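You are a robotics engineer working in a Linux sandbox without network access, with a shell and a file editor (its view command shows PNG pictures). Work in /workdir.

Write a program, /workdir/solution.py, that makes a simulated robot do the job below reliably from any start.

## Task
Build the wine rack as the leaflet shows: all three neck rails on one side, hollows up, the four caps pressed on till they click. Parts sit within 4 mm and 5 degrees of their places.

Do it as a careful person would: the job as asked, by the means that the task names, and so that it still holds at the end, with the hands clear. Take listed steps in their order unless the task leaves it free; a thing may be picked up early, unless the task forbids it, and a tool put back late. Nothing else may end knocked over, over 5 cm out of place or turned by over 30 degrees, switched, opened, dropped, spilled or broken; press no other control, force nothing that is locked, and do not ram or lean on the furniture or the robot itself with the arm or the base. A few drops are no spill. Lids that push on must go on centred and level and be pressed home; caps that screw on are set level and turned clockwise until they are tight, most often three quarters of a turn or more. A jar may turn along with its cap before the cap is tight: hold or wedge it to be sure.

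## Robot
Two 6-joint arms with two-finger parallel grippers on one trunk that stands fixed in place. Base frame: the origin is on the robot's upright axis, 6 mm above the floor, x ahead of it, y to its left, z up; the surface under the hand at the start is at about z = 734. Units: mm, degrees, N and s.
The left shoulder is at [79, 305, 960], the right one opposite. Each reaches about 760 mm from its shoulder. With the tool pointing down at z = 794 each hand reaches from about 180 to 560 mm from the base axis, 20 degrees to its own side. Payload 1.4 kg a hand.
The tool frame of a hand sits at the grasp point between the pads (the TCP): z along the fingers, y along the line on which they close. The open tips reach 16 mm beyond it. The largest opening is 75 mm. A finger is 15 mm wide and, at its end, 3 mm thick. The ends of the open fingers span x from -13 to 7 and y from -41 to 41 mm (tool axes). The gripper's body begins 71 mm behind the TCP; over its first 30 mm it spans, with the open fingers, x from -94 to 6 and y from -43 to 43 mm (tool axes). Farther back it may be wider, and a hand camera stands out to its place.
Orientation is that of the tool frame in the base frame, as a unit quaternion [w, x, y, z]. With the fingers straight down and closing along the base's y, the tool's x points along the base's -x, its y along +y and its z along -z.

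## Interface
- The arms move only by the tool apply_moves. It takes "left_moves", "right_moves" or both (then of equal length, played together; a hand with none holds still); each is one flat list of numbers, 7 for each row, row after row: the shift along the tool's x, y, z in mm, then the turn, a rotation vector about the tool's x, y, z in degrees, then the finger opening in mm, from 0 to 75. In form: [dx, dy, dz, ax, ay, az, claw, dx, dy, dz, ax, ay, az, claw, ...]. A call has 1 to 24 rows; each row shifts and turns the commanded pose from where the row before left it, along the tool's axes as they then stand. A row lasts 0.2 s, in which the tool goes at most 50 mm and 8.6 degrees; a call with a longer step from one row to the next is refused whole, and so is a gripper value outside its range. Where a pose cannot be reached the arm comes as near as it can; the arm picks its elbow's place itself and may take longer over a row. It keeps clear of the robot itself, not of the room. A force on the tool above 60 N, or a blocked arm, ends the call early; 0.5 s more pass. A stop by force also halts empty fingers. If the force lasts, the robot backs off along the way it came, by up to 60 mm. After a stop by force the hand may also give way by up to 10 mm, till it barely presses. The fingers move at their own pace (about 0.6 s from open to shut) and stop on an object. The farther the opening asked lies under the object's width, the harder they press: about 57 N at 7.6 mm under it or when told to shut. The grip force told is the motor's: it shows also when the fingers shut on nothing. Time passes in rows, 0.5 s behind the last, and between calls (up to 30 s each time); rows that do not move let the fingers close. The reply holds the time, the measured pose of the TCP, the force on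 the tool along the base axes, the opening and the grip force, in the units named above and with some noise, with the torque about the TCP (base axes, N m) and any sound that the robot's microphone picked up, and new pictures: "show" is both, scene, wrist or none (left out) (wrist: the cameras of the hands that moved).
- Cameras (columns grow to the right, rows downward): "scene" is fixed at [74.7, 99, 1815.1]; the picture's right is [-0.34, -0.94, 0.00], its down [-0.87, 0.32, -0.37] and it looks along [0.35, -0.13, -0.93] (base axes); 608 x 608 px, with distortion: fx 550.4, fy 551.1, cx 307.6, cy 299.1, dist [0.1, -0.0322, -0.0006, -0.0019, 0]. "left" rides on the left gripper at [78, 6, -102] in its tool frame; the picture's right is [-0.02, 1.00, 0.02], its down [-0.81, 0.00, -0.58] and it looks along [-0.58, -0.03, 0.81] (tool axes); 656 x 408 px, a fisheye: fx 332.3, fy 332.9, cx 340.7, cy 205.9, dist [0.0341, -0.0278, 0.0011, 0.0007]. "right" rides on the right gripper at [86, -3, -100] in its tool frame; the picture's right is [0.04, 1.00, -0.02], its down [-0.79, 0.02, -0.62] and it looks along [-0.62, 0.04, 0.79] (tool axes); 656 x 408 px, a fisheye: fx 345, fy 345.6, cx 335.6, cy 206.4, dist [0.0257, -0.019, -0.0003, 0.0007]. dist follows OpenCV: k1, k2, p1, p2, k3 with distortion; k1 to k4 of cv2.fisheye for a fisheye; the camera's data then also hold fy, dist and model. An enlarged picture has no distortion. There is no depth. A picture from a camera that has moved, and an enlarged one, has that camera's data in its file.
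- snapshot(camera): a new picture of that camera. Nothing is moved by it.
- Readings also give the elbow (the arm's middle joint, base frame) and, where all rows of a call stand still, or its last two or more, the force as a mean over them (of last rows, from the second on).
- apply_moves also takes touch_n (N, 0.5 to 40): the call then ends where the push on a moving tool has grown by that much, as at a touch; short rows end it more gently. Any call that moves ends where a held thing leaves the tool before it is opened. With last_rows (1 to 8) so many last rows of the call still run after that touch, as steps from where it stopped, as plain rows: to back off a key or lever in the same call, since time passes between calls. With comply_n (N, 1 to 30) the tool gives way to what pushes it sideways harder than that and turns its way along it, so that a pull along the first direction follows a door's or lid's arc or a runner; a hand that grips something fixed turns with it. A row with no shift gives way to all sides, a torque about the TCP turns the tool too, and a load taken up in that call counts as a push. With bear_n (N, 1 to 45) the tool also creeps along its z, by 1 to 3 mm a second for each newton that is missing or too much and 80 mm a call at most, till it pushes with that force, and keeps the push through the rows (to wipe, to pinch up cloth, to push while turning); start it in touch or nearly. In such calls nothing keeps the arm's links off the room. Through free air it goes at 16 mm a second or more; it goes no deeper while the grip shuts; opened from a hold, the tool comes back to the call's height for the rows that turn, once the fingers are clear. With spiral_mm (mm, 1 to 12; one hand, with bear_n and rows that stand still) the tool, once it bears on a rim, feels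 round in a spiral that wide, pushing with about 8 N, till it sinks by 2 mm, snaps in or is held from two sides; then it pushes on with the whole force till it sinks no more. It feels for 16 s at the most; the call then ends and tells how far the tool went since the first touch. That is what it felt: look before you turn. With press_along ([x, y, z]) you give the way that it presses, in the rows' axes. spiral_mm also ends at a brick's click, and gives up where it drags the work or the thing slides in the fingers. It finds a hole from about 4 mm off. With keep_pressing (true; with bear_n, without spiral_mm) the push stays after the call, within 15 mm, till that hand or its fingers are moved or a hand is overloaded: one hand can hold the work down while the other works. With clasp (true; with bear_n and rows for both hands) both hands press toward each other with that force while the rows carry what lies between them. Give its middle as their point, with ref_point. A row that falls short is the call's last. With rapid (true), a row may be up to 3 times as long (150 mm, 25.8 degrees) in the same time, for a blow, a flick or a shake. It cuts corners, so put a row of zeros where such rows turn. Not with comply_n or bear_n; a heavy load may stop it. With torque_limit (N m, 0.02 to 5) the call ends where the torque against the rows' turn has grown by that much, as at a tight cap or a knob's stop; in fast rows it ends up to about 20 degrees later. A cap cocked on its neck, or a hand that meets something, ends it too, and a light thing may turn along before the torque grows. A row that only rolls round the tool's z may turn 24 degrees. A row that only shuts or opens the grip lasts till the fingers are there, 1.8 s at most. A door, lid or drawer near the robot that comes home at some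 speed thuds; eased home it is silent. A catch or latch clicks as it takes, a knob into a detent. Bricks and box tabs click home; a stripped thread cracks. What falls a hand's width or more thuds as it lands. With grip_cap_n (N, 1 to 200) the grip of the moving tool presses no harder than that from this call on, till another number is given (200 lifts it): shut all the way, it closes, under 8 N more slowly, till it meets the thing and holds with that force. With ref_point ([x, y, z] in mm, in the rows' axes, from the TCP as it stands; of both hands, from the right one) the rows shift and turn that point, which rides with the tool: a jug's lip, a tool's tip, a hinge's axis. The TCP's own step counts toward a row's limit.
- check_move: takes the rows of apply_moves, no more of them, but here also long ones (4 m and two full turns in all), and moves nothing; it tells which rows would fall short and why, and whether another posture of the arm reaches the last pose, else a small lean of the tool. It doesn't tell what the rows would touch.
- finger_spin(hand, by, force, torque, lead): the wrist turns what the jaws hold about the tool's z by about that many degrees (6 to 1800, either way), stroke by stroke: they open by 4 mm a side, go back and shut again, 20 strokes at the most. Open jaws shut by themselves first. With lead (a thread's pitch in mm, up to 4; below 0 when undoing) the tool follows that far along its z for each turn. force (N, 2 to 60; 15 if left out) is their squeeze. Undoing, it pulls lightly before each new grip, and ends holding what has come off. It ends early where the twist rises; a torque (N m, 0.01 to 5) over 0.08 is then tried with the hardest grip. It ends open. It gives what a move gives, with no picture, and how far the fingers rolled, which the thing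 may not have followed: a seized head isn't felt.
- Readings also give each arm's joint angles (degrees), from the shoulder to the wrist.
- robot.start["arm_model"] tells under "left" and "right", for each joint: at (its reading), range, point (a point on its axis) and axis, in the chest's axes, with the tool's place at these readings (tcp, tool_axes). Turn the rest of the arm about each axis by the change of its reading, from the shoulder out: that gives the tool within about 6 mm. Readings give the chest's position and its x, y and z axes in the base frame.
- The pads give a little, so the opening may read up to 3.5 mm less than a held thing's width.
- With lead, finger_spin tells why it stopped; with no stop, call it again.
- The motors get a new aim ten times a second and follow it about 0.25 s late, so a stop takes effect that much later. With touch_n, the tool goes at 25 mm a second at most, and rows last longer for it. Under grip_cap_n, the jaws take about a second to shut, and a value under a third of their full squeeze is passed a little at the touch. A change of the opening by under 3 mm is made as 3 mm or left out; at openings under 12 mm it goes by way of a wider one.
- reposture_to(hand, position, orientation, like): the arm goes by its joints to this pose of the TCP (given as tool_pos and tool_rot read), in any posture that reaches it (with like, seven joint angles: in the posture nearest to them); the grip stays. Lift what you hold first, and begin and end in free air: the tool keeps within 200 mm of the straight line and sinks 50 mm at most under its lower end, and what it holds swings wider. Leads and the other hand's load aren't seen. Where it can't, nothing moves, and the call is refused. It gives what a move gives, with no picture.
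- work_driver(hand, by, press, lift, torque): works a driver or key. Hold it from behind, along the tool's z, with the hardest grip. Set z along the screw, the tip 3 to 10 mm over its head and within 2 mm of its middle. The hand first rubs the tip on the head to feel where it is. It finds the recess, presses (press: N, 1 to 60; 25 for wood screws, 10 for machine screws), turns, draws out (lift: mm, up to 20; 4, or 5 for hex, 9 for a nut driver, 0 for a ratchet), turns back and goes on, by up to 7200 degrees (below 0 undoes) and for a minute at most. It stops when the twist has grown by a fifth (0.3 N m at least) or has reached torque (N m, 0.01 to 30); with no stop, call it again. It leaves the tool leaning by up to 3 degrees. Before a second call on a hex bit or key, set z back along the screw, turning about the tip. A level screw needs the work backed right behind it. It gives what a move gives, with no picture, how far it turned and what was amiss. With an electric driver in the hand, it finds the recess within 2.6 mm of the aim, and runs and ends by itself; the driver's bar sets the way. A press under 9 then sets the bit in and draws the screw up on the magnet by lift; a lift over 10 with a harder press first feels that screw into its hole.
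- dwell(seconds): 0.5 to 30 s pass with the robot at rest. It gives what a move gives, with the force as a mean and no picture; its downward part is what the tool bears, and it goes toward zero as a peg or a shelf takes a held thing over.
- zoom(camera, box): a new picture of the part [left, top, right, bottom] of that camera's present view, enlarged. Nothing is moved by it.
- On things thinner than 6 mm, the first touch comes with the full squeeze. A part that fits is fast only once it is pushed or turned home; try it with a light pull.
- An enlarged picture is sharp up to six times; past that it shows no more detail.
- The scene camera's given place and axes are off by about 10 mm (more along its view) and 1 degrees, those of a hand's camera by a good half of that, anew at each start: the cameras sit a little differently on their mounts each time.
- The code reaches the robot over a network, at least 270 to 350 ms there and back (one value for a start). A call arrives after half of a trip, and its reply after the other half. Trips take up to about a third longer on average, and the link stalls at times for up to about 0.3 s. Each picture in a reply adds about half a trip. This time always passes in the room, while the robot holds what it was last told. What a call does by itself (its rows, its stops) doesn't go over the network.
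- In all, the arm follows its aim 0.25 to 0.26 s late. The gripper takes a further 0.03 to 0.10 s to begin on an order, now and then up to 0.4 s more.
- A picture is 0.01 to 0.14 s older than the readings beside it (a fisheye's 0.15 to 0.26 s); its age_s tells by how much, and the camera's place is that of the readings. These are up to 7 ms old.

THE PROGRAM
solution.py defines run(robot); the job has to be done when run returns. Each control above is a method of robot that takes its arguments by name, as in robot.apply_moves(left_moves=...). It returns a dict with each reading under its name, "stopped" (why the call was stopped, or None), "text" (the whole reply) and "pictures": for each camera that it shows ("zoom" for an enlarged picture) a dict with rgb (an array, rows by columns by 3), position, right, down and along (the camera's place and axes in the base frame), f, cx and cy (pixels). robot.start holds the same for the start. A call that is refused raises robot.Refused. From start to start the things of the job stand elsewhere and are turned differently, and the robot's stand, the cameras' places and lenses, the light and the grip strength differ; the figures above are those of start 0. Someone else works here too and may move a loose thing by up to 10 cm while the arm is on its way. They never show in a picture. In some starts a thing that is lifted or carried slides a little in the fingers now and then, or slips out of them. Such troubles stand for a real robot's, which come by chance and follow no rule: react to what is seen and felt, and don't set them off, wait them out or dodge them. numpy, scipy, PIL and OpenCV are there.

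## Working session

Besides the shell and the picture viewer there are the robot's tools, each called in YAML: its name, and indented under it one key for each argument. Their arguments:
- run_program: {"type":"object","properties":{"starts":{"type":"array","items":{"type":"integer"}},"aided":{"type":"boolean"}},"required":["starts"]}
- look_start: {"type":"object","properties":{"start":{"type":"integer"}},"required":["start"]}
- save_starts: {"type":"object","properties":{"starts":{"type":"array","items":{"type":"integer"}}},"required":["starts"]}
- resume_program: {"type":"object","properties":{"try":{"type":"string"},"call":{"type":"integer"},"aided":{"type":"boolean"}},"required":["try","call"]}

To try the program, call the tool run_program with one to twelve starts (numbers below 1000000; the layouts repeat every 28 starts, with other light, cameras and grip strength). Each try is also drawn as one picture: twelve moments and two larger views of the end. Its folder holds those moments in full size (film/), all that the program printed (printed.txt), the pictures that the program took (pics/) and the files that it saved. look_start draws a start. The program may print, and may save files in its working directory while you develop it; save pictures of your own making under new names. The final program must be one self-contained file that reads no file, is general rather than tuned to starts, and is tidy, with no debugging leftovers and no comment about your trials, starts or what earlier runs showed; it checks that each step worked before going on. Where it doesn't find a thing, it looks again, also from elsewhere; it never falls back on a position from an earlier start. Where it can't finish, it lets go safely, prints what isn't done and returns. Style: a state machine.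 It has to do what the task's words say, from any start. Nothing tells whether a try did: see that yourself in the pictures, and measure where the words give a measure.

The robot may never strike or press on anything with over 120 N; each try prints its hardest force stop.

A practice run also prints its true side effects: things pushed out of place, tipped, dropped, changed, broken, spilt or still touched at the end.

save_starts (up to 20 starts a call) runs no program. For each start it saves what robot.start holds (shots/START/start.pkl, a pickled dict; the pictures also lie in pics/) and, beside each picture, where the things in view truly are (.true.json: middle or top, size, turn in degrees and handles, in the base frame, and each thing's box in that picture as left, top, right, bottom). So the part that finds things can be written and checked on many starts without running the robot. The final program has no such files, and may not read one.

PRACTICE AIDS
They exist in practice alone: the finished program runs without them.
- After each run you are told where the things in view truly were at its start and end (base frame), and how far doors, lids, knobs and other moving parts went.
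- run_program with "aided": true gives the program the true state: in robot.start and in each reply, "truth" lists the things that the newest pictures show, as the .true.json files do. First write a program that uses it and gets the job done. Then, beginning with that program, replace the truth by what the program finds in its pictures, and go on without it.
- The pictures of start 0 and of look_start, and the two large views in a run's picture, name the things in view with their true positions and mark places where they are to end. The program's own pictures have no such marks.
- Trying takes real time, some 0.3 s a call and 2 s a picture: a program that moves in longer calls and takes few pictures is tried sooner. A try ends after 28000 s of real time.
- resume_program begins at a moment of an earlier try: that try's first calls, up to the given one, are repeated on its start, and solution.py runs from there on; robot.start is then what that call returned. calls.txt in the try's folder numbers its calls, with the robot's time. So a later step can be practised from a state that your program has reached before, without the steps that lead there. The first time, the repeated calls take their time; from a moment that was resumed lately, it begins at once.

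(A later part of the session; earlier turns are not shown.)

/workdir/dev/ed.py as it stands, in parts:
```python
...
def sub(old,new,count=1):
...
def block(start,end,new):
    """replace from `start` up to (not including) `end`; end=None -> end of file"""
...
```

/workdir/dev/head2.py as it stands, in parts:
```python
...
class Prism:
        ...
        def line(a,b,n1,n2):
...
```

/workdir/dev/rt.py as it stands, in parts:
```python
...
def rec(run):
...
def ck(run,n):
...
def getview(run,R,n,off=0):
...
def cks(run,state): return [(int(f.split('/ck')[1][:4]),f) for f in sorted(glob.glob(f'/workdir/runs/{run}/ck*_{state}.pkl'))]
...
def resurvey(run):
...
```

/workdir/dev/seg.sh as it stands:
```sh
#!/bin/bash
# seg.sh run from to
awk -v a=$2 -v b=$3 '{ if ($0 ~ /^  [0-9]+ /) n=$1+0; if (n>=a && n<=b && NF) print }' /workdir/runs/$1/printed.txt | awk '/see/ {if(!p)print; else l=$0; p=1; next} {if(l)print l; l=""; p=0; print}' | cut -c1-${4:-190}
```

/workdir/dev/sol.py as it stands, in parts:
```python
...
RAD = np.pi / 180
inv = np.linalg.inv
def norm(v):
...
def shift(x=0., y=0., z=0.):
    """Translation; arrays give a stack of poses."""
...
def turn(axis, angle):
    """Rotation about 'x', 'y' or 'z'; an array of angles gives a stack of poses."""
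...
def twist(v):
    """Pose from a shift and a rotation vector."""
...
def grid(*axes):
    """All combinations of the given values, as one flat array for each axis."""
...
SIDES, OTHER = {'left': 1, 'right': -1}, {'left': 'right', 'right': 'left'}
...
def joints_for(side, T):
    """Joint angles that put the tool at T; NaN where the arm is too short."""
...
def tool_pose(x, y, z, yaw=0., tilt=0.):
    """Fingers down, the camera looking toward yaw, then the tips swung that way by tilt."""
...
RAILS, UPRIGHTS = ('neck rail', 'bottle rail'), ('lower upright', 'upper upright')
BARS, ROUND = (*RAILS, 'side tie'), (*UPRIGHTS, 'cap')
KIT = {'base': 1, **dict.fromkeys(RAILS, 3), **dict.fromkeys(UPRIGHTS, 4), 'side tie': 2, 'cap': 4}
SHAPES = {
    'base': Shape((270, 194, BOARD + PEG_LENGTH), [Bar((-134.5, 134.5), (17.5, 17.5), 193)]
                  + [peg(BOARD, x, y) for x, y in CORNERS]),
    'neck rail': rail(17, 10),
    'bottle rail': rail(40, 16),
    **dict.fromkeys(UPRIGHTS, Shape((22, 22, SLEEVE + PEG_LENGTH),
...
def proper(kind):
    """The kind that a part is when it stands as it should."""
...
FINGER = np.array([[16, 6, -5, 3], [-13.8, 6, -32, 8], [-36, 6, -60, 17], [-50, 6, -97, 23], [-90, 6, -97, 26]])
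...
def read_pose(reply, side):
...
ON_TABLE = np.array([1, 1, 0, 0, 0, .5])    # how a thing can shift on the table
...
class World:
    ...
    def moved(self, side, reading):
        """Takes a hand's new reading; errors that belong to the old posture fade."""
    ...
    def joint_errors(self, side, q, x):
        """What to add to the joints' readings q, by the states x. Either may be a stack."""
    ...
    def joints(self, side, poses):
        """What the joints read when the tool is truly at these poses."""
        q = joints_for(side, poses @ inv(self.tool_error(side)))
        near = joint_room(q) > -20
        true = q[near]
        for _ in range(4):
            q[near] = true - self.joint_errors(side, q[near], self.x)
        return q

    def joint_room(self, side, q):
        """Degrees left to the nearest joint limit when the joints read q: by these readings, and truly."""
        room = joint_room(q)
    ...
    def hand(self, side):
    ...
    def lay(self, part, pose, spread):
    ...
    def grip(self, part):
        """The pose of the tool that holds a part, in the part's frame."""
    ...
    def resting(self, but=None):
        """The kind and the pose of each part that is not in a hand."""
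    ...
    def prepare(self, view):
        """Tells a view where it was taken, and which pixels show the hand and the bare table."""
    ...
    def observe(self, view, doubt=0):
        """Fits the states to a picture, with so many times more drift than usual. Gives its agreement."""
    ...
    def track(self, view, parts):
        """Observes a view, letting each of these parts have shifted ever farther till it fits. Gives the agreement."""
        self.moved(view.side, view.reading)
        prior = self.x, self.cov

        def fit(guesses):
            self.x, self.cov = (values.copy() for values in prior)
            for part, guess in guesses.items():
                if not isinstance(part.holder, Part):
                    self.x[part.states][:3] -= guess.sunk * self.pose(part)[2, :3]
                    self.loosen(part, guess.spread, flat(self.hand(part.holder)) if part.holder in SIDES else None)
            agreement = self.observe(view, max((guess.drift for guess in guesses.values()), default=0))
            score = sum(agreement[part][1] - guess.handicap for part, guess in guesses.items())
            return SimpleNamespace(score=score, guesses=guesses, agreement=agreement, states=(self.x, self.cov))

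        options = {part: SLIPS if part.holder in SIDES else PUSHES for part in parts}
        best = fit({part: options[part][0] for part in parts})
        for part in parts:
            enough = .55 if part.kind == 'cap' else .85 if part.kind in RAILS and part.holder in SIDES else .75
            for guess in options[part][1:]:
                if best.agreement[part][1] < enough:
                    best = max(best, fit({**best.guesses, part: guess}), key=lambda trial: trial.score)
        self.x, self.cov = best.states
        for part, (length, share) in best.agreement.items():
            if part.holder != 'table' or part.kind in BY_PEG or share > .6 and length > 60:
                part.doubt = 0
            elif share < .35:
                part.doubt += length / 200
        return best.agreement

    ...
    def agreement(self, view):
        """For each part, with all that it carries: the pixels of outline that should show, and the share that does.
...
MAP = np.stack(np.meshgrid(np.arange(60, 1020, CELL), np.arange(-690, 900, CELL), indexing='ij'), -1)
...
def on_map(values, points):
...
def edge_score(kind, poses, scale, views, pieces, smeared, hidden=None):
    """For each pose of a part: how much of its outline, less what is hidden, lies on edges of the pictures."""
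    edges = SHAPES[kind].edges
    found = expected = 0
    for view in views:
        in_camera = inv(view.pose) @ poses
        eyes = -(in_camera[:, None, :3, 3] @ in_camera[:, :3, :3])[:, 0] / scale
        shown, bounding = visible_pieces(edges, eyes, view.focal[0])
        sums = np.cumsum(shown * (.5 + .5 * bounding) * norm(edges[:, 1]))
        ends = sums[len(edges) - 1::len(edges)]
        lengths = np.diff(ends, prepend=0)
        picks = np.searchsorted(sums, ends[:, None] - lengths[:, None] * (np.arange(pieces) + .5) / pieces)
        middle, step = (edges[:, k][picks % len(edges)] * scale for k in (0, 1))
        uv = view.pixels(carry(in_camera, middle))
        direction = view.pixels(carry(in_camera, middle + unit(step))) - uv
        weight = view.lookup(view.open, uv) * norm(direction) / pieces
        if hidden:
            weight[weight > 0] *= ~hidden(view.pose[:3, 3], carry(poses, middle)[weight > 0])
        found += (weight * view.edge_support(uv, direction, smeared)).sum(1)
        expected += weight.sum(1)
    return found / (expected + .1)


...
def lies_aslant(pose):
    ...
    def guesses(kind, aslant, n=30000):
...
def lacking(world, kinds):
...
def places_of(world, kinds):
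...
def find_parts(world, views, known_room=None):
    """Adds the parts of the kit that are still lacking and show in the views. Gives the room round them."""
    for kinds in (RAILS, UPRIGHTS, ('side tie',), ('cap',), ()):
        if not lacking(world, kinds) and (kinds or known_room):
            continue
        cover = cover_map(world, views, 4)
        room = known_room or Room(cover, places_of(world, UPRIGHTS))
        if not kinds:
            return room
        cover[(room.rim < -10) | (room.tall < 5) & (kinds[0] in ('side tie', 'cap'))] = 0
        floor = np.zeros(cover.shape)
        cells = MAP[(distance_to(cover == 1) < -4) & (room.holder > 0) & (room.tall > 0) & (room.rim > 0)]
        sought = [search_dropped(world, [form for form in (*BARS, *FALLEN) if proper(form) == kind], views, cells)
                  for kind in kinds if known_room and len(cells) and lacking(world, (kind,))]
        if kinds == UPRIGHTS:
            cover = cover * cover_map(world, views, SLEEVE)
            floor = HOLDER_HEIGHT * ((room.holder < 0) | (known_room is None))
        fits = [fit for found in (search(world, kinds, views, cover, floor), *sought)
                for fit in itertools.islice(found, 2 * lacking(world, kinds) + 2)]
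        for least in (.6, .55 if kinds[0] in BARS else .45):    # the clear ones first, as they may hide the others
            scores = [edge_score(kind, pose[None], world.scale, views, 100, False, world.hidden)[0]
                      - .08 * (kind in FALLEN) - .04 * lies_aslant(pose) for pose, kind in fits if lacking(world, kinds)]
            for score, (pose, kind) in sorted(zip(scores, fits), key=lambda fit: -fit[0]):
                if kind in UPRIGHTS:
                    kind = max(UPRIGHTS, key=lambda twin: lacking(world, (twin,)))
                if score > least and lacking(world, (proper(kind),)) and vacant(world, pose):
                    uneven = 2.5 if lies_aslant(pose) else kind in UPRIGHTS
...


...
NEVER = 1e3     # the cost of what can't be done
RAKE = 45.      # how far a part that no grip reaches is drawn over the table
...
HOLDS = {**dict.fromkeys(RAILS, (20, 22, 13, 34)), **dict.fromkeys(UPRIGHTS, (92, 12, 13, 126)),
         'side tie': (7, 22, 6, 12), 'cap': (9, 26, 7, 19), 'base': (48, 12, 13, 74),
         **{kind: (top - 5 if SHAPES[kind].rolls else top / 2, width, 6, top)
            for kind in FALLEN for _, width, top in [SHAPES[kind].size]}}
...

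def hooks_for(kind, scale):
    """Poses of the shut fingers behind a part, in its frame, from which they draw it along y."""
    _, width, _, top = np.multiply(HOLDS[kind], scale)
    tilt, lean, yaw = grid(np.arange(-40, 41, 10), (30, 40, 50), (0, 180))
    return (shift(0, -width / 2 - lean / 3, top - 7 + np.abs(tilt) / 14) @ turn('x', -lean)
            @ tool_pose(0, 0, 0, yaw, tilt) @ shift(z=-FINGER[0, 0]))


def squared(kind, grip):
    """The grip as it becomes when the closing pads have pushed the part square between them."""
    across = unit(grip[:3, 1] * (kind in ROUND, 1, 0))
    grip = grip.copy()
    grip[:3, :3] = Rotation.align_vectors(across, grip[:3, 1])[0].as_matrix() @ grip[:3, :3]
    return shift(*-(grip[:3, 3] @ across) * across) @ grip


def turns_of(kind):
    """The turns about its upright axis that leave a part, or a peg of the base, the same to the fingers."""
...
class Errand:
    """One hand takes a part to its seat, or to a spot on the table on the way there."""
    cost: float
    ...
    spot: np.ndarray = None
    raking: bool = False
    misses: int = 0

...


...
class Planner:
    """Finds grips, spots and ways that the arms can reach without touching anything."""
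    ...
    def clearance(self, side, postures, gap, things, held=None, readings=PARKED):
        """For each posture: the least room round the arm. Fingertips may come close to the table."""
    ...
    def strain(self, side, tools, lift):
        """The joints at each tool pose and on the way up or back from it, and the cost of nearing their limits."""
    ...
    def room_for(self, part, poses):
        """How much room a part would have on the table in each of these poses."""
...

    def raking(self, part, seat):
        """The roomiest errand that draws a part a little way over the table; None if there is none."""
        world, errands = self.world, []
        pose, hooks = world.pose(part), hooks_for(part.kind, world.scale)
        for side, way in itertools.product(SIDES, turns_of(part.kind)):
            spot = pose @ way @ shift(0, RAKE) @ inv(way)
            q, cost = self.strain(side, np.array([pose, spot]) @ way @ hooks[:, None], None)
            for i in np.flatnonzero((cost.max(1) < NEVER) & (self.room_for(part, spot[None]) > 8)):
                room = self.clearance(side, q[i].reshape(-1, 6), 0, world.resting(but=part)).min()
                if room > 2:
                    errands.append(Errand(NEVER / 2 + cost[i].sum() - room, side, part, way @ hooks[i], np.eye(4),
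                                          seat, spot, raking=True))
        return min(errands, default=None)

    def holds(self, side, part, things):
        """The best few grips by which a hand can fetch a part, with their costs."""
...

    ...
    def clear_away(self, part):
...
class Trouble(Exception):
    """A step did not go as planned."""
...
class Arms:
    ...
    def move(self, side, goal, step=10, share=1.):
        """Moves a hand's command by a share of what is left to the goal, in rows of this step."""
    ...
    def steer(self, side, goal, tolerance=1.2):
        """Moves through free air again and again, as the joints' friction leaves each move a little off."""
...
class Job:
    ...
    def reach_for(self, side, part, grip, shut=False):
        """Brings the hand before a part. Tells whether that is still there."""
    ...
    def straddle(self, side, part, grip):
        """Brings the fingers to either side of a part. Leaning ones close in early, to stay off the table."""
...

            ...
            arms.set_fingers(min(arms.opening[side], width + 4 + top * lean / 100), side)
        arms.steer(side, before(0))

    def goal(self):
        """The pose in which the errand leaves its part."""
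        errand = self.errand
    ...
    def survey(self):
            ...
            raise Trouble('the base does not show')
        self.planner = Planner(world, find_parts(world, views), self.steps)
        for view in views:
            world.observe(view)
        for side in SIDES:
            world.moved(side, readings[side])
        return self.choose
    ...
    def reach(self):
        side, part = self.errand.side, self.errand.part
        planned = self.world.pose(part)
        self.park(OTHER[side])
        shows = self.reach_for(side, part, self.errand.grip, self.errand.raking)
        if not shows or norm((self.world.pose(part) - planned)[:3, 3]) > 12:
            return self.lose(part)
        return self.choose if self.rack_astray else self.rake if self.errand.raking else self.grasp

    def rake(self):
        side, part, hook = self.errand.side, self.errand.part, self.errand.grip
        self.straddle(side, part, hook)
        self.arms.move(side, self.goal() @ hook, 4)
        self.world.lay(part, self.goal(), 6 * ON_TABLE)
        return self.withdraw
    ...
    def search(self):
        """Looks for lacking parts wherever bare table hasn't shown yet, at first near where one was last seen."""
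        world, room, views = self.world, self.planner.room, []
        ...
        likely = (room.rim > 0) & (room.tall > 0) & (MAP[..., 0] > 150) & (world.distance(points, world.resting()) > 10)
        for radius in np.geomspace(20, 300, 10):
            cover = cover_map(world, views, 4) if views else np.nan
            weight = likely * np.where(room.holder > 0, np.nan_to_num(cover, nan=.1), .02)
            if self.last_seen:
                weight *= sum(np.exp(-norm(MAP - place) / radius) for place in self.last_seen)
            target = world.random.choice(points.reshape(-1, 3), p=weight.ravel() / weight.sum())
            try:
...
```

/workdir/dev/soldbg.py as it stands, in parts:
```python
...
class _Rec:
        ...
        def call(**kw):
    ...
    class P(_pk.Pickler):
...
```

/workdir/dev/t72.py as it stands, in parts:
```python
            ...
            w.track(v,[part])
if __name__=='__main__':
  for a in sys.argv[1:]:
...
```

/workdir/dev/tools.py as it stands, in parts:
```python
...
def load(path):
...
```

View /workdir/v/a.png

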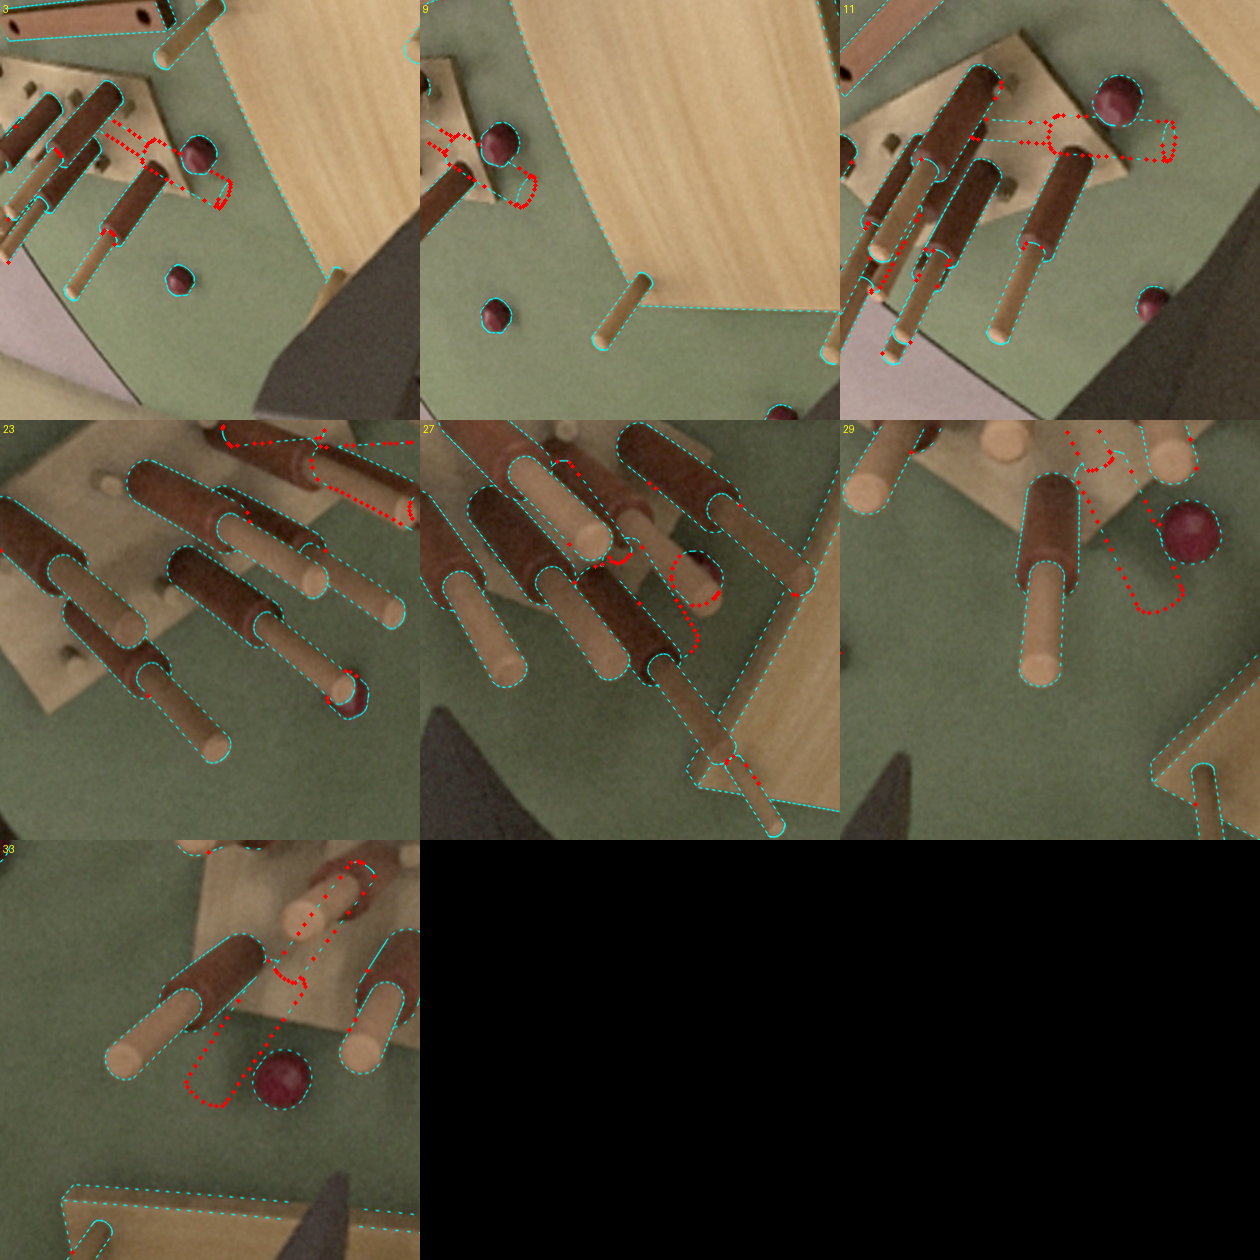

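```bash
cd /workdir/dev; bash seg.sh 040_start226 44 60 170 | grep -v -E '^  [0-9]+ [lr]' | head -30
cat > t78.py <<'EOF'
from rt import *
import sys,sol
S=sol.search;E=sol.edge_score
def search(world,kinds,views,cover,floor):
    for pose,kind in S(world,kinds,views,cover,floor):
        if kinds==UPRIGHTS: print('  cand',pose[:2,3].round(),E(kind,pose[None],world.scale,views,100,False).round(2),'cover@true',[float(on_map(cover,np.array([401.+a,-186+b]))) for a,b in((0,0),(7,0),(-7,0),(0,7),(0,-7))] if not hasattr(world,'_d') else '');world._d=1
        yield pose,kind
sol.search=search
w,room,R=resurvey(sys.argv[1]);print(places_of(w,UPRIGHTS).round())
EOF
python t78.py 040_start226
```

```text
    see base(214,0.83)[0.3 -1.7 -1.7 -0.3 -0.1 -0.2] low: s0.9847
CHOOSE #44 done 0 t352 
TROUBLE no part can be brought to its place ['choose']
Trouble: no part can be brought to its place.
RECOVER #44 done 0 t352 
CHOOSE #46 done 0 t356 
CHECK #46 done 0 t356 
    see base(482,0.99)[-0.3 -0.0 0.4 0.0 -0.1 0.1] low: f20(206,0.40) s0.9846
    see base(482,0.99)[-0.3 -0.1 0.4 0.0 -0.1 0.1] low: f20(211,0.35) s0.9847
    see base(0,0.80)[1.2 -1.1 -0.4 -0.1 0.0 -0.2] low: f20(262,0.27) s0.9846
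    see base(0,0.80)[1.2 -1.2 -0.7 -0.2 0.0 -0.2] low: s0.9846
CHOOSE #52 done 0 t370 
TROUBLE no part can be brought to its place ['choose']
Trouble: no part can be brought to its place.
RECOVER #52 done 0 t370 
CHOOSE #54 done 0 t372 
CHECK #54 done 0 t372 
    see base(307,0.88)[-0.8 1.0 -0.1 0.0 -0.0 0.2] low: f20(153,0.31) s0.9846
    see base(307,0.88)[-0.8 1.0 -0.1 0.0 -0.0 0.2] low: s0.9845
CHOOSE #57 done 0 t379 
TROUBLE no part can be brought to its place ['choose']
Trouble: no part can be brought to its place.
RECOVER #57 done 0 t380 
CHOOSE #59 done 0 t382 
CHECK #59 done 0 t382 
TROUBLE there is no place to look from ['check', 'overlook', 'lookout']
Trouble: there is no place to look from.
RECOVER #59 done 0 t382 
  cand [ 459. -148.] [0.64] cover@true [1.0, 1.0, 1.0, 1.0, 1.0]
  cand [ 348. -295.] [0.62] cover@true 
  cand [ 410. -300.] [0.61] cover@true 
  cand [ 390. -235.] [0.59] cover@true 
  cand [ 387. -149.] [0.58] cover@true 
  cand [ 437. -248.] [0.59] cover@true 
  cand [ 429. -212.] [0.55] cover@true 
  cand [ 402. -187.] [0.45] cover@true 
  cand [778. 434.] [0.22] cover@true 
  cand [796. 445.] [0.21] cover@true 
  cand [781. 421.] [0.19] cover@true 
  cand [ 409. -207.] [0.25] cover@true 
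  cand [772. 418.] [0.2] cover@true 
  cand [833. 463.] [0.18] cover@true 
  cand [739. 275.] [0.21] cover@true 
  cand [766. 414.] [0.19] cover@true 
  cand [ 382. -217.] [0.25] cover@true 
  cand [796. 444.] [0.21] cover@true 
[[ 459. -148.]
 [ 348. -294.]
 [ 410. -300.]
 [ 390. -234.]
 [ 436. -248.]
 [ 387. -149.]
 [ 429. -213.]
 [ 402. -187.]]
```

```bash
cd /workdir/dev; cat seg.sh; awk '/^CHECK #46/,/^CHOOSE #57/' ../runs/040_start226/printed.txt | grep see | sed 's/base.*low://' | head -14; cat t64.py
```

```text
#!/bin/bash
# seg.sh run from to
awk -v a=$2 -v b=$3 '{ if ($0 ~ /^  [0-9]+ /) n=$1+0; if (n>=a && n<=b && NF) print }' /workdir/runs/$1/printed.txt | awk '/see/ {if(!p)print; else l=$0; p=1; next} {if(l)print l; l=""; p=0; print}' | cut -c1-${4:-190}
    see  f20(206,0.40) s0.9846
    see  f20(218,0.30) s0.9847
    see  f20(237,0.41) s0.9847
    see  f20(211,0.35) s0.9847
    see  f20(262,0.27) s0.9846
    see  f20(210,0.32) s0.9846
    see  s0.9846
    see  s0.9846
    see  f20(153,0.31) s0.9846
    see  f20(185,0.34) s0.9846
    see  s0.9845
    see  s0.9845
# t64.py run:call ... : redo searches offline from the recorded views
from rt import *
import sys,time
es=sol.edge_score
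def spy(kind,poses,*a):
    s=es(kind,poses,*a)
    if len(a)==5 and s[0]>.35: log[f'{kind} {(poses[0][:3,3]-(0,0,w.table)).round()} up{np.degrees(np.arccos(poses[0][2,2].clip(0,1))):.0f}']=s[0]
    return s
sol.edge_score=spy
ims=[]
for a in sys.argv[1:]:
    run,c=a.split(':');run=run.replace('_','_start');c=int(c);R=rec(run);j=ck(run,c);w=j.world;P=j.planner;V=[];print('==',a)
    for n in [n for n in R if n>c and R[n][3]['pictures']][:10]:
        v=getview(run,R,n);w.moved(v.side,v.reading);w.prepare(v);w.observe(v);V.append(v)
        if len(V)>1:
            t=time.time();log={};find_parts(w,V,P.room);print(' ',n,lacking(w,KIT),f'{time.time()-t:.0f}s','; '.join(f'{k} {s:.2f}' for k,s in sorted(log.items(),key=lambda x:-x[1])[:3]))
            if not lacking(w,KIT): break
    p=w.parts[-1];print('  ->',p.kind,w.pose(p)[:3,3]);ims.append(drawf(w,V[-1],420/V[-1].size[0]))
mont(ims,'/workdir/v/a.png',3,1,list(range(len(ims))))
```

```bash
cd /workdir/dev; cat > t79.py <<'EOF'
# (score, evidence) of all finder candidates, labelled by where the parts later were
from rt import *
import sys,re,inspect
src=inspect.getsource(sol.edge_score).replace('return found / (expected + .1)','_log(kind,poses,found,expected,hidden);return found / (expected + .1)')
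LOG={}
def _log(kind,poses,f,e,h):
    if h: LOG[(kind,*poses[0][:3,3].round(2))]=(kind,poses[0],float(f[0]),float(e[0]))
sol._log=_log;exec(src,sol.__dict__);out=[]
def label(w,tag):
    for kind,T,f,e in LOG.values():
        d=min([(norm((w.pose(p)-T)[:3,3])+100*(abs(w.pose(p)[:3,0]@T[:3,0])<.998 and kind not in ROUND),p.kind) for p in w.parts if proper(p.kind)[-4:]==proper(kind)[-4:]],default=(99,''))
        out.append((tag,kind,d[0],d[1],f,e,lies_aslant(T),T[:3,3]))
    LOG.clear()
mode=sys.argv[1]
for run in sum((runs(p) for p in sys.argv[2:]),[]):
    if mode=='s':
        w,room,R=resurvey(run);label(w,run);continue
    R=rec(run)
    for c,f in cks(run,'search'):
        end=min([n for n,_ in cks(run,'choose')+cks(run,'recover') if n>c],default=0);j=ck(run,c);w=j.world;V=[]
        if not lacking(w,KIT) or not end: continue
        later=ck(run,end).world
        for n in [n for n in R if c<n<=end and R[n][3]['pictures']]:
            v=getview(run,R,n);w.moved(v.side,v.reading);w.prepare(v);w.observe(v);V.append(v)
            if len(V)>1:
                keep=list(w.parts);find_parts(w,V,j.planner.room);w.parts[:]=keep;label(later,f'{run}:{c}:{len(V)}')
pickle.dump(out,open(f'cand_{mode}.pkl','wb'))
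EOF
(timeout 570 python t79.py s 040 > o1.txt 2>&1 & timeout 570 python t79.py x 040 039 038 037 036 > o2.txt 2>&1; wait); tail -3 o1.txt o2.txt; ls cand_*
```

```text
cand_s.pkl
cand_x.pkltail: option used in invalid context -- 3
```

```bash
cd /workdir/dev; cat > t80.py <<'EOF'
import pickle,numpy as np,cv2
C=pickle.load(open('cand_s.pkl','rb'))+pickle.load(open('cand_x.pkl','rb'))
im=np.full((800,1200,3),255,np.uint8)
for k,kd in enumerate(('rail','ight',' tie','cap')):
    ox,oy=600*(k%2)+30,400*(k//2)+370
    px=lambda e,s:(int(ox+np.sqrt(e)*110),int(oy-s*350))
    for e in(0,.5,1,2,4,9,16): cv2.line(im,px(e,0),px(e,1),(220,220,220));cv2.putText(im,str(e),px(e,-.05),0,.4,(0,0,0))
    for s in np.arange(0,1.01,.1): cv2.line(im,px(0,s),px(25,s),(220,220,220));cv2.putText(im,f'{s:.1f}',(ox-28,px(0,s)[1]),0,.4,(0,0,0))
    cv2.putText(im,kd,px(18,.95),0,.6,(0,0,0))
    for tag,kind,d,tk,f,e,asl,p in C:
        if kind.endswith(kd):
            same=tk==kind or tk.replace('lower','upper')==kind.replace('lower','upper')
            good=d<4 and same and not('226' in tag and 'fallen' in kind) and not ('037_start215' in tag and 'fallen' in kind)
            col=(0,150,0) if good else (255,150,0) if d%100<25 else (0,0,255)
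            cv2.circle(im,px(e,f/(e+.1)),3 if ':' in tag else 2,col,1 if ':' in tag else -1)
cv2.imwrite('/workdir/v/a.png',im)
EOF
python t80.py
```

```text
(no output)
```

View /workdir/v/a.png

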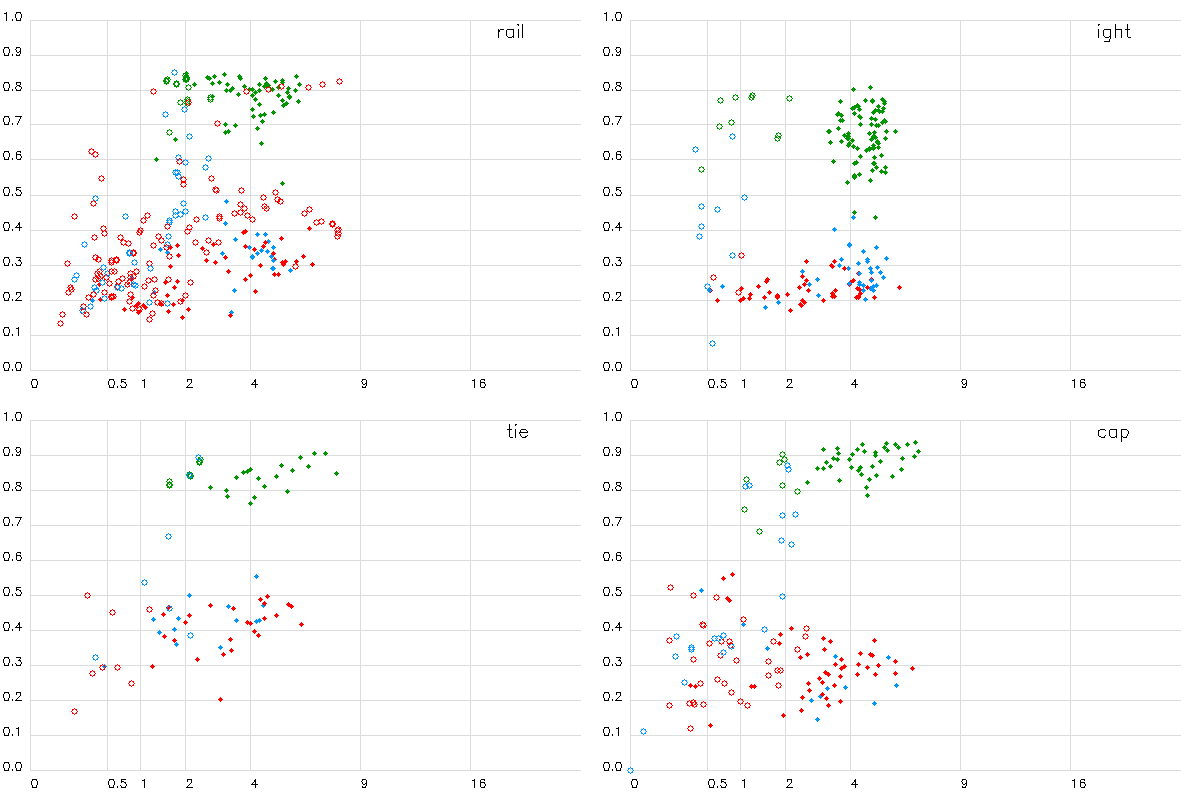

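```bash
cd /workdir/dev; cat > e7.py <<'EOF'
from ed import *
sub('return found / (expected + .1)','return found / (expected + .3)')
sub('''        for least in (.6, .55 if kinds[0] in BARS else .45):    # the clear ones first, as they may hide the others''',
'''        for least in (.58, .38 if kinds == UPRIGHTS else .52):      # the clear ones first, as they may hide the others''')
sub('''        self.planner = Planner(world, find_parts(world, views), self.steps)
        for view in views:
            world.observe(view)
''','''        find_parts(world, views)
        for view in views:
            world.observe(view)     # which places the views well enough for the less clear parts
        self.planner = Planner(world, find_parts(world, views), self.steps)
''')
sub('''            if self.last_seen:
                weight *= sum(np.exp(-norm(MAP - place) / radius) for place in self.last_seen)
''','''            weight *= 1e-9 + sum(np.exp(-norm(MAP - place) / radius) for place in hints)
''')
sub('''        for radius in np.geomspace(20, 300, 10):
''','''        hints = self.last_seen or places_of(world, [kind for kind in KIT if lacking(world, (kind,))])
        for radius in np.geomspace(20, 300, 10):
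''')
sub('''at first near where one was last seen."""''','''at first where they were or their like is."""''')
sub('''            score = sum(agreement[part][1] - guess.handicap for part, guess in guesses.items())
''','''            agreement.update({part: agreement[part] - np.array([0, guess.handicap]) for part, guess in guesses.items()})
            score = sum(agreement[part][1] for part in parts)
''')
sub('''                if best.agreement[part][1] < enough:''','''                if best.agreement[part][1] < enough - guess.handicap * (best.guesses[part].handicap > 0):''')
EOF
python e7.py; python build.py; bash seg.sh 040_start230 70 97 150;  bash seg.sh 040_start230 220 238 200
```

```text
  70 r23 gap26.7 F[1.3 -0.5 0.3] 
CHOOSE #70 done 0 t420 
REACH #70 done 0 t430 right cap cost 20 tilt 49 lean -12 at [-7.8 -3.5 19.2] from [716.6 -56.1 745.9] to spot [576.5 -462.0 745.9]
  71 l18 gap26.7 F[1.0 0.2 -0.9] 
  72 l18 gap26.7 F[-0.0 -0.2 -0.3] 
  73 r4 gap39.7 F[0.6 -1.0 0.4] grip[302.4 -168.8 -675.4 33.7 45.9 91.9] 
  74 r24 gap39.7 F[4.5 -2.9 2.2] grip[196.5 -332.8 -482.9 25.8 33.9 49.4] 
  75 r23 gap39.7 F[-5.9 0.0 0.7] grip[9.6 -219.1 -208.0 10.8 13.7 15.6] 
  76 r23 gap39.7 F[0.3 0.2 1.7] grip[-1.9 -5.9 -50.8 0.1 0.1 0.1] 
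  77 r2 gap39.7 F[0.1 0.2 1.3] grip[-1.9 -5.9 -50.8 0.1 0.1 0.1] 
    see base(0,0.80)[-0.2 0.3 -0.4 0.1 0.1 0.0] cap(72,0.98)[0.5 -0.0 -0.3 -0.1 -0.0 0.0] low: s0.9256
GRASP #77 done 0 t452 
  78 r4 gap39.7 F[-10.2 -4.1 1.8] grip[0.1 -3.7 -34.8 0.2 -0.0 0.3] 
  79 r2 gap39.7 F[-5.4 -2.2 0.9] grip[0.1 -3.7 -34.8 0.2 -0.0 0.3] 
    see base(0,0.80)[-0.5 0.1 0.1 0.0 0.0 -0.1] cap(78,0.98)[0.7 -0.2 0.3 -0.0 -0.0 -0.0] low: s0.9256
  80 r3 gap39.7 F[-10.6 -4.3 2.1] grip[0.1 -3.4 -29.8 -0.2 0.1 -0.2] 
  81 r4 gap39.7 F[-4.3 -1.5 0.6] grip[-0.2 -3.3 -19.0 0.2 -0.4 -0.1] 
  82 r3 gap39.7 F[-8.5 -4.4 1.8] grip[-0.2 -2.2 -16.4 0.0 0.1 -0.2] 
  83 r3 gap39.7 F[-11.3 -5.1 2.6] grip[-3.3 -0.6 -12.9 0.1 -0.5 -0.2] 
  84 r3 gap39.7 F[-6.9 -3.3 1.7] grip[-3.7 -1.2 -12.4 0.3 -0.5 -0.1] 
  85 r3 gap39.7 F[6.6 2.4 -2.3] grip[0.0 -0.4 -12.0 0.1 0.0 -0.2] 
  86 r3 gap39.7 F[-6.1 -2.6 1.5] grip[-5.8 -2.2 -13.5 0.2 -0.5 -0.1] 
  87 r3 gap39.7 F[2.1 0.5 0.9] grip[-4.7 -1.3 -13.3 0.0 -0.5 -0.1] 
  88 r4 gap29.6 F[-1.9 -1.5 0.7] grip[-5.5 -1.2 -13.2 0.2 -0.7 0.3] 
  89 r3 gap29.6 F[-5.0 -2.2 0.8] grip[0.1 0.6 -9.7 0.2 -0.6 0.2] 
  90 r3 gap29.6 F[-6.7 -2.7 1.9] grip[0.3 -1.2 -8.7 0.1 -0.2 -0.2] 
  91 r3 gap29.6 F[8.0 3.5 -1.9] grip[2.0 -0.6 -8.0 0.4 -0.5 -0.2] 
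  92 r3 gap29.6 F[8.6 3.5 -2.9] grip[2.5 -0.2 -9.5 0.2 -0.2 -0.4] 
  93 r3 gap29.6 F[1.2 0.1 -0.5] grip[-0.8 -0.9 -9.6 0.4 -0.5 -0.2] 
  94 r4 gap0.0 F[-6.1 -2.6 1.9] grip[-3.5 -1.7 -10.5 0.4 -0.8 -0.1] 
TROUBLE the fingers missed the cap ['grasp']
Trouble: the fingers missed the cap.
RECOVER #94 done 0 t470 
  95 l3 gap26.7 F[0.7 -0.0 -1.2] 
  96 r3 gap0.0 F[1.9 0.5 -0.6] grip[-1.4 -2.4 -9.8 0.4 -0.6 -0.1] 
  97 r4 gap40.0 F[0.7 0.1 -0.0] grip[-1.1 -2.3 -9.7 0.5 -0.6 -0.1] 
CHOOSE #97 done 0 t474 
SEARCH #97 done 0 t474 
  220 r20 gap27.0 F[2.9 -1.2 2.0] grip[173.6 87.0 -637.4 12.8 64.2 119.6] 
  221 r20 gap27.0 F[1.3 -1.7 1.5] grip[103.0 204.0 -754.2 25.4 75.4 148.2] 
  222 r4 gap0.0 F[0.6 -0.5 0.3] grip[103.1 204.0 -754.2 25.4 75.4 148.2] 
  223 r19 gap0.0 F[-2.0 2.0 -2.3] grip[246.1 96.7 -655.8 10.8 58.2 105.7] 
  224 r19 gap0.0 F[-3.8 1.2 0.3] grip[281.5 -16.2 -431.0 1.4 37.8 63.4] 
  225 r18 gap0.0 F[-11.5 -0.7 0.5] grip[164.2 -61.2 -185.2 -1.7 16.0 24.9] 
  226 r18 gap0.0 F[0.8 -0.1 1.3] grip[0.9 -20.5 -50.4 0.0 -0.0 -0.0] 
  227 r2 gap0.0 F[-0.5 -0.2 1.6] grip[0.9 -20.5 -50.4 0.0 -0.0 -0.0] 
    see base(146,0.81)[2.0 0.7 -0.0 0.0 -0.0 0.0] cap(73,0.98)[-1.7 1.7 -0.3 0.0 0.0 0.2] low: s0.9247
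RAKE #227 done 3 t760 
  228 r4 gap0.0 F[-9.2 -3.3 2.0] grip[-1.1 -13.2 -35.4 0.2 0.1 -0.0] 
  229 r3 gap0.0 F[-7.4 -2.5 2.4] grip[0.8 -13.1 -35.6 -0.4 0.2 0.0] 
  230 r2 gap0.0 F[-3.7 -1.3 1.1] grip[0.7 -13.1 -35.6 -0.4 0.2 0.0] 
    see base(86,0.91)[-0.3 0.4 -0.1 0.0 -0.0 -0.1] cap(81,0.98)[0.5 -1.4 -0.2 0.0 0.0 -0.1] low: s0.9246
  231 r3 gap0.0 F[-11.2 -3.7 2.5] grip[-0.1 -12.0 -30.2 0.1 -0.1 0.1] 
  232 r4 gap0.0 F[-4.7 -2.0 1.9] grip[0.2 -7.1 -16.6 0.0 -0.1 -0.1] 
  233 r3 gap0.0 F[-3.5 -1.5 1.8] grip[-2.9 -5.7 -5.0 0.3 -0.3 -0.1] 
  234 r3 gap0.0 F[0.0 -0.0 0.3] grip[-3.1 -4.2 -4.5 0.2 0.2 -0.1] 
numpy/linalg/_linalg.py:2431: RuntimeWarning: invalid value encountered in det
  r = _umath_linalg.det(a, signature=signature)
  235 r3 gap0.0 F[-1.6 -0.4 0.9]LinAlgError('SVD did not converge') 
TROUBLE SVD did not converge ['rake', 'straddle', 'steer', 'miss', 'untwist', 'scipy.spatial.transform._rotation.Rotation.from_matrix', 'svd', '_raise_linalgerror_svd_nonconvergence']
Trouble: SVD did not converge.
RECOVER #235 done 3 t768 
  236 l3 gap36.8 F[-0.7 -0.3 -2.2] 
  237 r3 gap0.0 F[2.4 0.6 -2.7] grip[0.6 -0.5 -3.1 -0.4 0.4 -0.0] 
  238 r4 gap39.7 F[2.7 0.7 0.3] grip[-3.4 -15.3 -5.9 2.3 0.1 -0.7] 
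CHOOSE #238 done 3 t771 
SEARCH #238 done 3 t771 
```

```bash
cd /workdir/dev; cat > t81.py <<'EOF'
from rt import *
import sys
run=sys.argv[1];a,b=int(sys.argv[2]),int(sys.argv[3]);R=rec(run);j=ck(run,a);w=j.world;side=j.errand.side
st=pickle.load(open(f'/workdir/runs/{run}/rec.pkl','rb'))[0]
if len(sys.argv)>4: print([x['range'] for x in st['arm_model'][side]['joints']] if 'joints' in st['arm_model'][side] else st['arm_model'][side])
C=j.arms.command[side];np.set_printoptions(precision=1,floatmode='fixed')
for n in range(a+1,b+1):
    _,_,kw,r=R[n]
    if side+'_moves' not in kw: continue
    for row in np.reshape(kw[side+'_moves'],(-1,7)): C=C@twist(row[:6])
    q=joints_for(side,read_pose(r,side))
    print(n,'cmd',joints_for(side,C),'read',np.delete(r[side+'_joint angles'],2),'err',w.joint_errors(side,q,w.x)[1:4] if np.isfinite(q).all() else '')
EOF
python t81.py 040_start230 77 94 r; python t81.py 040_start230 227 237
```

```text
{'at': [-41.58, 3.43, 0.0, 95.2, 81.13, 90.49, -41.38], 'range': [[-148.0, 173.0], [-88.0, 118.0], [0.0, 0.0], [2.0, 175.0], [-88.0, 88.0], [2.0, 178.0], [-118.0, 118.0]], 'point': [[60.0, -300.0, -40.9], [75.0, -313.3, 0.0], [75.0, -313.3, 0.0], [86.8, -323.7, 263.5], [274.7, -490.5, 286.1], [304.5, -516.9, 212.3], [274.8, -491.0, 176.8]], 'axis': [[0.0, 0.0, 1.0], [0.6637, 0.748, 0.0], [0.0, 0.0, 0.0], [0.6637, 0.748, 0.0], [0.6637, 0.748, 0.0], [-0.748, 0.6637, -0.0043], [-0.0025, -0.0093, -1.0]], 'slides': [False, False, False, False, False, False, False], 'tcp': [230.5, -492.1, 45.9], 'tool_axes': [[-1.0, 0.0035, 0.0025], [0.0034, 1.0, -0.0093], [-0.0025, -0.0093, -1.0]]}
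78 cmd [ 22.6  72.9  46.6  11.6   6.4 -10.4] read [ 22.6  73.3  45.3  12.4  96.5 -10.0] err [-3.1  6.2 -4.8]
79 cmd [ 22.6  72.9  46.6  11.6   6.4 -10.4] read [ 22.6  73.3  45.3  12.4  96.5 -10.0] err [-3.1  6.2 -4.8]
80 cmd [ 22.5  74.9  43.0  13.1   6.1 -10.7] read [ 22.4  75.7  41.0  14.5  96.3 -10.5] err [-3.6  7.1 -5.3]
81 cmd [ 22.6  79.8  34.6  16.2   6.5 -10.5] read [ 22.4  79.9  34.0  16.5  96.5 -10.6] err [-4.1  8.5 -6.0]
82 cmd [ 22.7  80.9  32.2  17.8   6.5 -10.3] read [ 22.5  81.6  30.3  19.0  96.5 -10.6] err [-4.0  8.5 -6.0]
83 cmd [ 22.9  82.3  29.3  18.5   6.7 -10.3] read [ 22.7  82.7  28.4  19.0  96.7 -10.6] err [-3.8  8.5 -6.0]
84 cmd [ 22.8  82.4  29.1  18.7   6.8 -10.2] read [ 22.7  83.4  26.8  19.9  96.7 -10.6] err [-3.8  8.5 -6.0]
85 cmd [ 22.8  82.3  29.2  18.7   6.7 -10.2] read [ 22.7  83.0  28.0  19.5  96.7 -10.6] err [-3.8  8.5 -6.0]
86 cmd [ 22.8  82.1  29.2  18.4   6.7 -10.2] read [ 22.6  83.2  26.7  20.2  96.6 -10.6] err [-3.8  8.5 -6.0]
87 cmd [ 22.8  82.0  29.7  18.1   6.8 -10.2] read [ 22.7  83.2  26.9  20.1  96.6 -10.6] err [-3.8  8.5 -6.0]
88 cmd [ 22.8  82.0  29.7  18.1   6.8 -10.2] read [ 22.7  83.0  27.3  19.6  96.8 -10.2] err [-3.8  8.5 -6.0]
89 cmd [ 22.8  82.8  29.6  17.6   6.7 -10.5] read [ 22.8  83.6  27.5  19.0  96.9 -10.3] err [-3.8  8.5 -6.0]
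90 cmd [ 22.7  83.0  29.1  18.1   6.7 -10.8] read [ 22.6  84.2  26.0  20.0  96.7 -10.7] err [-3.7  8.5 -6.0]
91 cmd [ 22.8  82.7  29.9  17.5   6.7 -10.7] read [ 22.7  83.9  27.4  18.7  96.9 -10.7] err [-3.8  8.5 -6.0]
92 cmd [ 22.8  82.6  29.7  17.9   6.6 -10.7] read [ 22.7  83.3  28.4  18.7  96.9 -10.7] err [-3.8  8.5 -6.0]
93 cmd [ 22.8  82.7  29.1  18.0   6.5 -10.5] read [ 22.7  83.6  27.3  19.1  96.9 -10.6] err [-3.8  8.5 -6.0]
94 cmd [ 22.8  82.7  29.1  18.0   6.5 -10.5] read [ 22.7  83.7  26.6  19.4  96.9 -10.5] err [-3.7  8.5 -6.0]
228 cmd [33.9 53.4 50.0 48.7  1.8  4.5] read [ 19.6  77.3  43.5   4.9  81.0 -73.5] err [-3.2  6.3 -4.7]
229 cmd [33.8 52.5 51.6 47.8  1.6  4.5] read [ 19.4  77.6  42.5   6.2  80.8 -73.5] err [-3.3  6.6 -4.9]
230 cmd [33.8 52.5 51.6 47.8  1.6  4.5] read [ 19.4  77.6  42.5   6.2  80.8 -73.5] err [-3.3  6.6 -4.9]
231 cmd [34.0 53.1 51.7 46.9  2.1  4.7] read [ 19.4  79.6  39.6   6.6  80.7 -73.4] err [-3.6  7.2 -5.2]
232 cmd [34.4 55.9 48.8 47.2  2.3  4.8] read [ 19.7  85.2  30.3  10.0  80.9 -73.4] err [-3.9  8.4 -5.9]
233 cmd [34.2 59.3 43.0 49.7  3.0  4.3] read [ 20.3  90.9  19.0  14.6  81.5 -73.3] err [-3.3  8.4 -5.9]
234 cmd [34.2 59.8 42.0 50.4  2.9  4.3] read [ 20.5  91.9  17.0  16.0  82.0 -73.3] err [-3.3  8.4 -5.9]
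235 cmd [34.1 59.4 42.9 49.8  2.9  4.2] read [ 20.4  92.7  15.4  16.7  81.8 -73.3] err 
237 cmd [34.2 59.6 42.6 49.9  2.9  4.3] read [ 20.3  91.9  17.4  16.1  81.9 -73.4] err [-3.2  8.4 -5.9]
```

```bash
cd /workdir/dev; cat > e8.py <<'EOF'
from ed import *
sub('''        for _ in range(4):
            q[near] = true - self.joint_errors(side, q[near], self.x)
        return q
''','''        for _ in range(4):
            before = q.copy()
            q[near] = true - self.joint_errors(side, q[near], self.x)
        q[norm(q - before) > 3] = np.nan    # at full stretch no reading gives the pose
        return q
''')
block('def hooks_for(kind, scale):','def squared(','''def hooks_for(kind, scale):
    """Poses of the shut fingers behind a part, in its frame; where drawing them along y puts the part; and costs."""
    _, width, _, top = np.multiply(HOLDS[kind], scale)
    length, bar = SHAPES[kind].size[0] * scale, proper(kind) in BARS
    tilt, lean, yaw, depth, end = grid(np.arange(-40, 41, 10), (30, 40, 50, 60), (0, 180), (7, 3 * (kind != 'cap')),
                                       (0, -1, 1) if bar else [0])
    behind = width / 2 + (depth + 3) / np.tan(np.radians(80 - lean))
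    hooks = (shift(.42 * end * length, -behind, top - depth + np.abs(tilt) / 14) @ turn('x', -lean)
             @ tool_pose(0, 0, 0, yaw, tilt) @ shift(z=-FINGER[0, 0]))
    return hooks, shift(0, RAKE * (1 - .64 * end ** 2)) @ turn('z', 1.52 * end * RAKE / length / RAD), 5 * end ** 2 - depth


''')
block('    def raking(self, part, seat):','    def holds(','''    def raking(self, part, seat):
        """The roomiest errand that draws a part a little way over the table; None if there is none."""
        world, errands = self.world, []
        pose, (hooks, drawn, price) = world.pose(part), hooks_for(part.kind, world.scale)
        for side, way in itertools.product(SIDES, turns_of(part.kind)):
            spots = pose @ way @ drawn @ inv(way)
            q, cost = self.strain(side, pose @ way @ shift(0, (0, RAKE)) @ hooks[:, None], None)
            fit = np.flatnonzero((cost.max(1) < NEVER) & (self.room_for(part, spots) > 8))
            rooms = self.clearance(side, q[fit].reshape(-1, 6), 0, world.resting(but=part)).reshape(-1, 6).min(1)
            errands += [Errand(NEVER / 2 + price[i] + cost[i].sum() - room, side, part, way @ hooks[i], way, seat,
                               spots[i], raking=True) for i, room in zip(fit, rooms) if room > 2]
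        return min(errands, default=None)

''')
sub('''errands += [Errand(NEVER / 2 + price[i] + cost[i].sum() - room, side, part, way @ hooks[i], way, seat,
                               spots[i], raking=True) for i, room in zip(fit, rooms) if room > 2]''','''errands += [Errand(NEVER / 2 + price[i] + cost[i].sum() - room, side, part, way @ hooks[i], np.eye(4), seat,
                               spots[i], RAKE * (pose @ way)[:2, 1]) for i, room in zip(fit, rooms) if room > 2]''')
sub('''    raking: bool = False
''','''    stroke: np.ndarray = None   # of the shut fingers, if the part is only raked
''')
sub('''        shows = self.reach_for(side, part, self.errand.grip, self.errand.raking)
''','''        shows = self.reach_for(side, part, self.errand.grip, raking)
''')
sub('''        planned = self.world.pose(part)
''','''        planned, raking = self.world.pose(part), self.errand.stroke is not None
''')
sub('self.rake if self.errand.raking else','self.rake if raking else')
sub('''        side, part, hook = self.errand.side, self.errand.part, self.errand.grip
        self.straddle(side, part, hook)
        self.arms.move(side, self.goal() @ hook, 4)
''','''        side, part, hook = self.errand.side, self.errand.part, self.errand.grip
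        self.straddle(side, part, hook)
        self.arms.move(side, shift(*self.errand.stroke) @ self.world.pose(part) @ hook, 4)
''')
sub('''        arms.steer(side, before(0))
''','''        arms.steer(side, before(0))
        if norm((self.world.hand(side) - before(0))[:3, 3]) > 6:
            raise Trouble(f'the fingers do not get to the {part.kind}')
''')
EOF
python e8.py; python build.py
cat > t82.py <<'EOF'
# t82.py run:call[:x,y] -> detour for the part nearest to x,y
from rt import *
import sys,time
def desc(w,e):
    if not e: return 'NONE'
    q=w.joints(e.side,w.pose(e.part)@e.grip)
    return f"{e.side} {e.part.kind} {'RAKE' if e.stroke is not None else ''} cost {e.cost:.0f} tilt {np.degrees(np.arcsin(-e.grip[2,0])):.0f} lean {np.degrees(np.arcsin(e.grip[2,1])):.0f} at {e.grip[:3,3].round()} from {w.pose(e.part)[:2,3].round()} to {e.spot[:2,3].round() if e.spot is not None else 'seat'} q {q.round()}"
if __name__=='__main__':
  for a in sys.argv[1:]:
    run,c,xy=a.split(':');j=ck(run.replace('_','_start'),int(c));w=j.world;P=j.planner
    p=min(w.parts[1:],key=lambda p:norm(w.pose(p)[:2,3]-eval(xy)))
    for k in range(4):
        t=time.time();e=P.clear_away(p);print(a,desc(w,e),f'{time.time()-t:.0f}s')
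        if not e or e.stroke is None: break
        w.lay(p,e.spot,ON_TABLE)
EOF
python t82.py 040_222:89:149,376 040_230:70:716,-56 040_230:218:731,-52 028_192:70:764,-156 028_184:70:178,-100
grep -h -B1 -E '^  [0-9]+ [lr]4 gap.*grip' ../runs/040_*/printed.txt >/dev/null; python - <<'EOF'
import re,glob,numpy as np
o=[]
for f in glob.glob('/workdir/runs/0[34]*_*/printed.txt'):
    L=[l for l in open(f) if l.strip()]
    for i,l in enumerate(L):
        if 'goal[' in l and 'grip[' in L[i-1] and 'grip[' in L[i-2]:
            v=np.array(re.search(r'grip\[(.*?)\]',L[i-2])[1].split(),float);o.append(np.linalg.norm(v[:3]))
print(len(o),np.sort(o)[-6:])
EOF
```

```text
040_222:89:149,376 left fallen neck rail RAKE cost 492 tilt 0 lean 40 at [-117.  -15.   33.] from [149. 374.] to [165. 377.] q [ 61.  38. 121.  47. -28. -48.] 0s
040_222:89:149,376 NONE 0s
040_230:70:716,-56 right cap  cost 22 tilt 46 lean -20 at [-8. -5. 21.] from [717. -56.] to [ 588. -477.] q [ 21.  83.  32.  14.  -6. -30.] 2s
040_230:218:731,-52 right cap RAKE cost 477 tilt 14 lean -60 at [ 7. -9. 27.] from [732. -52.] to [687. -47.] q [ 21.  83.  45. -11.  -5. -76.] 0s
040_230:218:731,-52 right cap  cost 13 tilt 50 lean 0 at [-8. -3. 17.] from [687. -47.] to [ 566. -477.] q [21. 77. 43. 12. -2. -1.] 3s
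028_192:70:764,-156 NONE 0s
028_184:70:178,-100 right side tie RAKE cost 491 tilt 0 lean 40 at [82. 13. 17.] from [ 178. -109.] to [ 194. -111.] q [ 55.  50.  95.  59. -33. -38.] 1s
028_184:70:178,-100 right side tie  cost 7 tilt -5 lean 0 at [61.  0. 19.] from [ 194. -111.] to [ 431. -343.] q [ 59.  35. 111.  39.   1.  -6.] 1s
829 [ 1.33790882  1.40712473  1.43527001  1.88148877  2.03469899 12.12971558]
```

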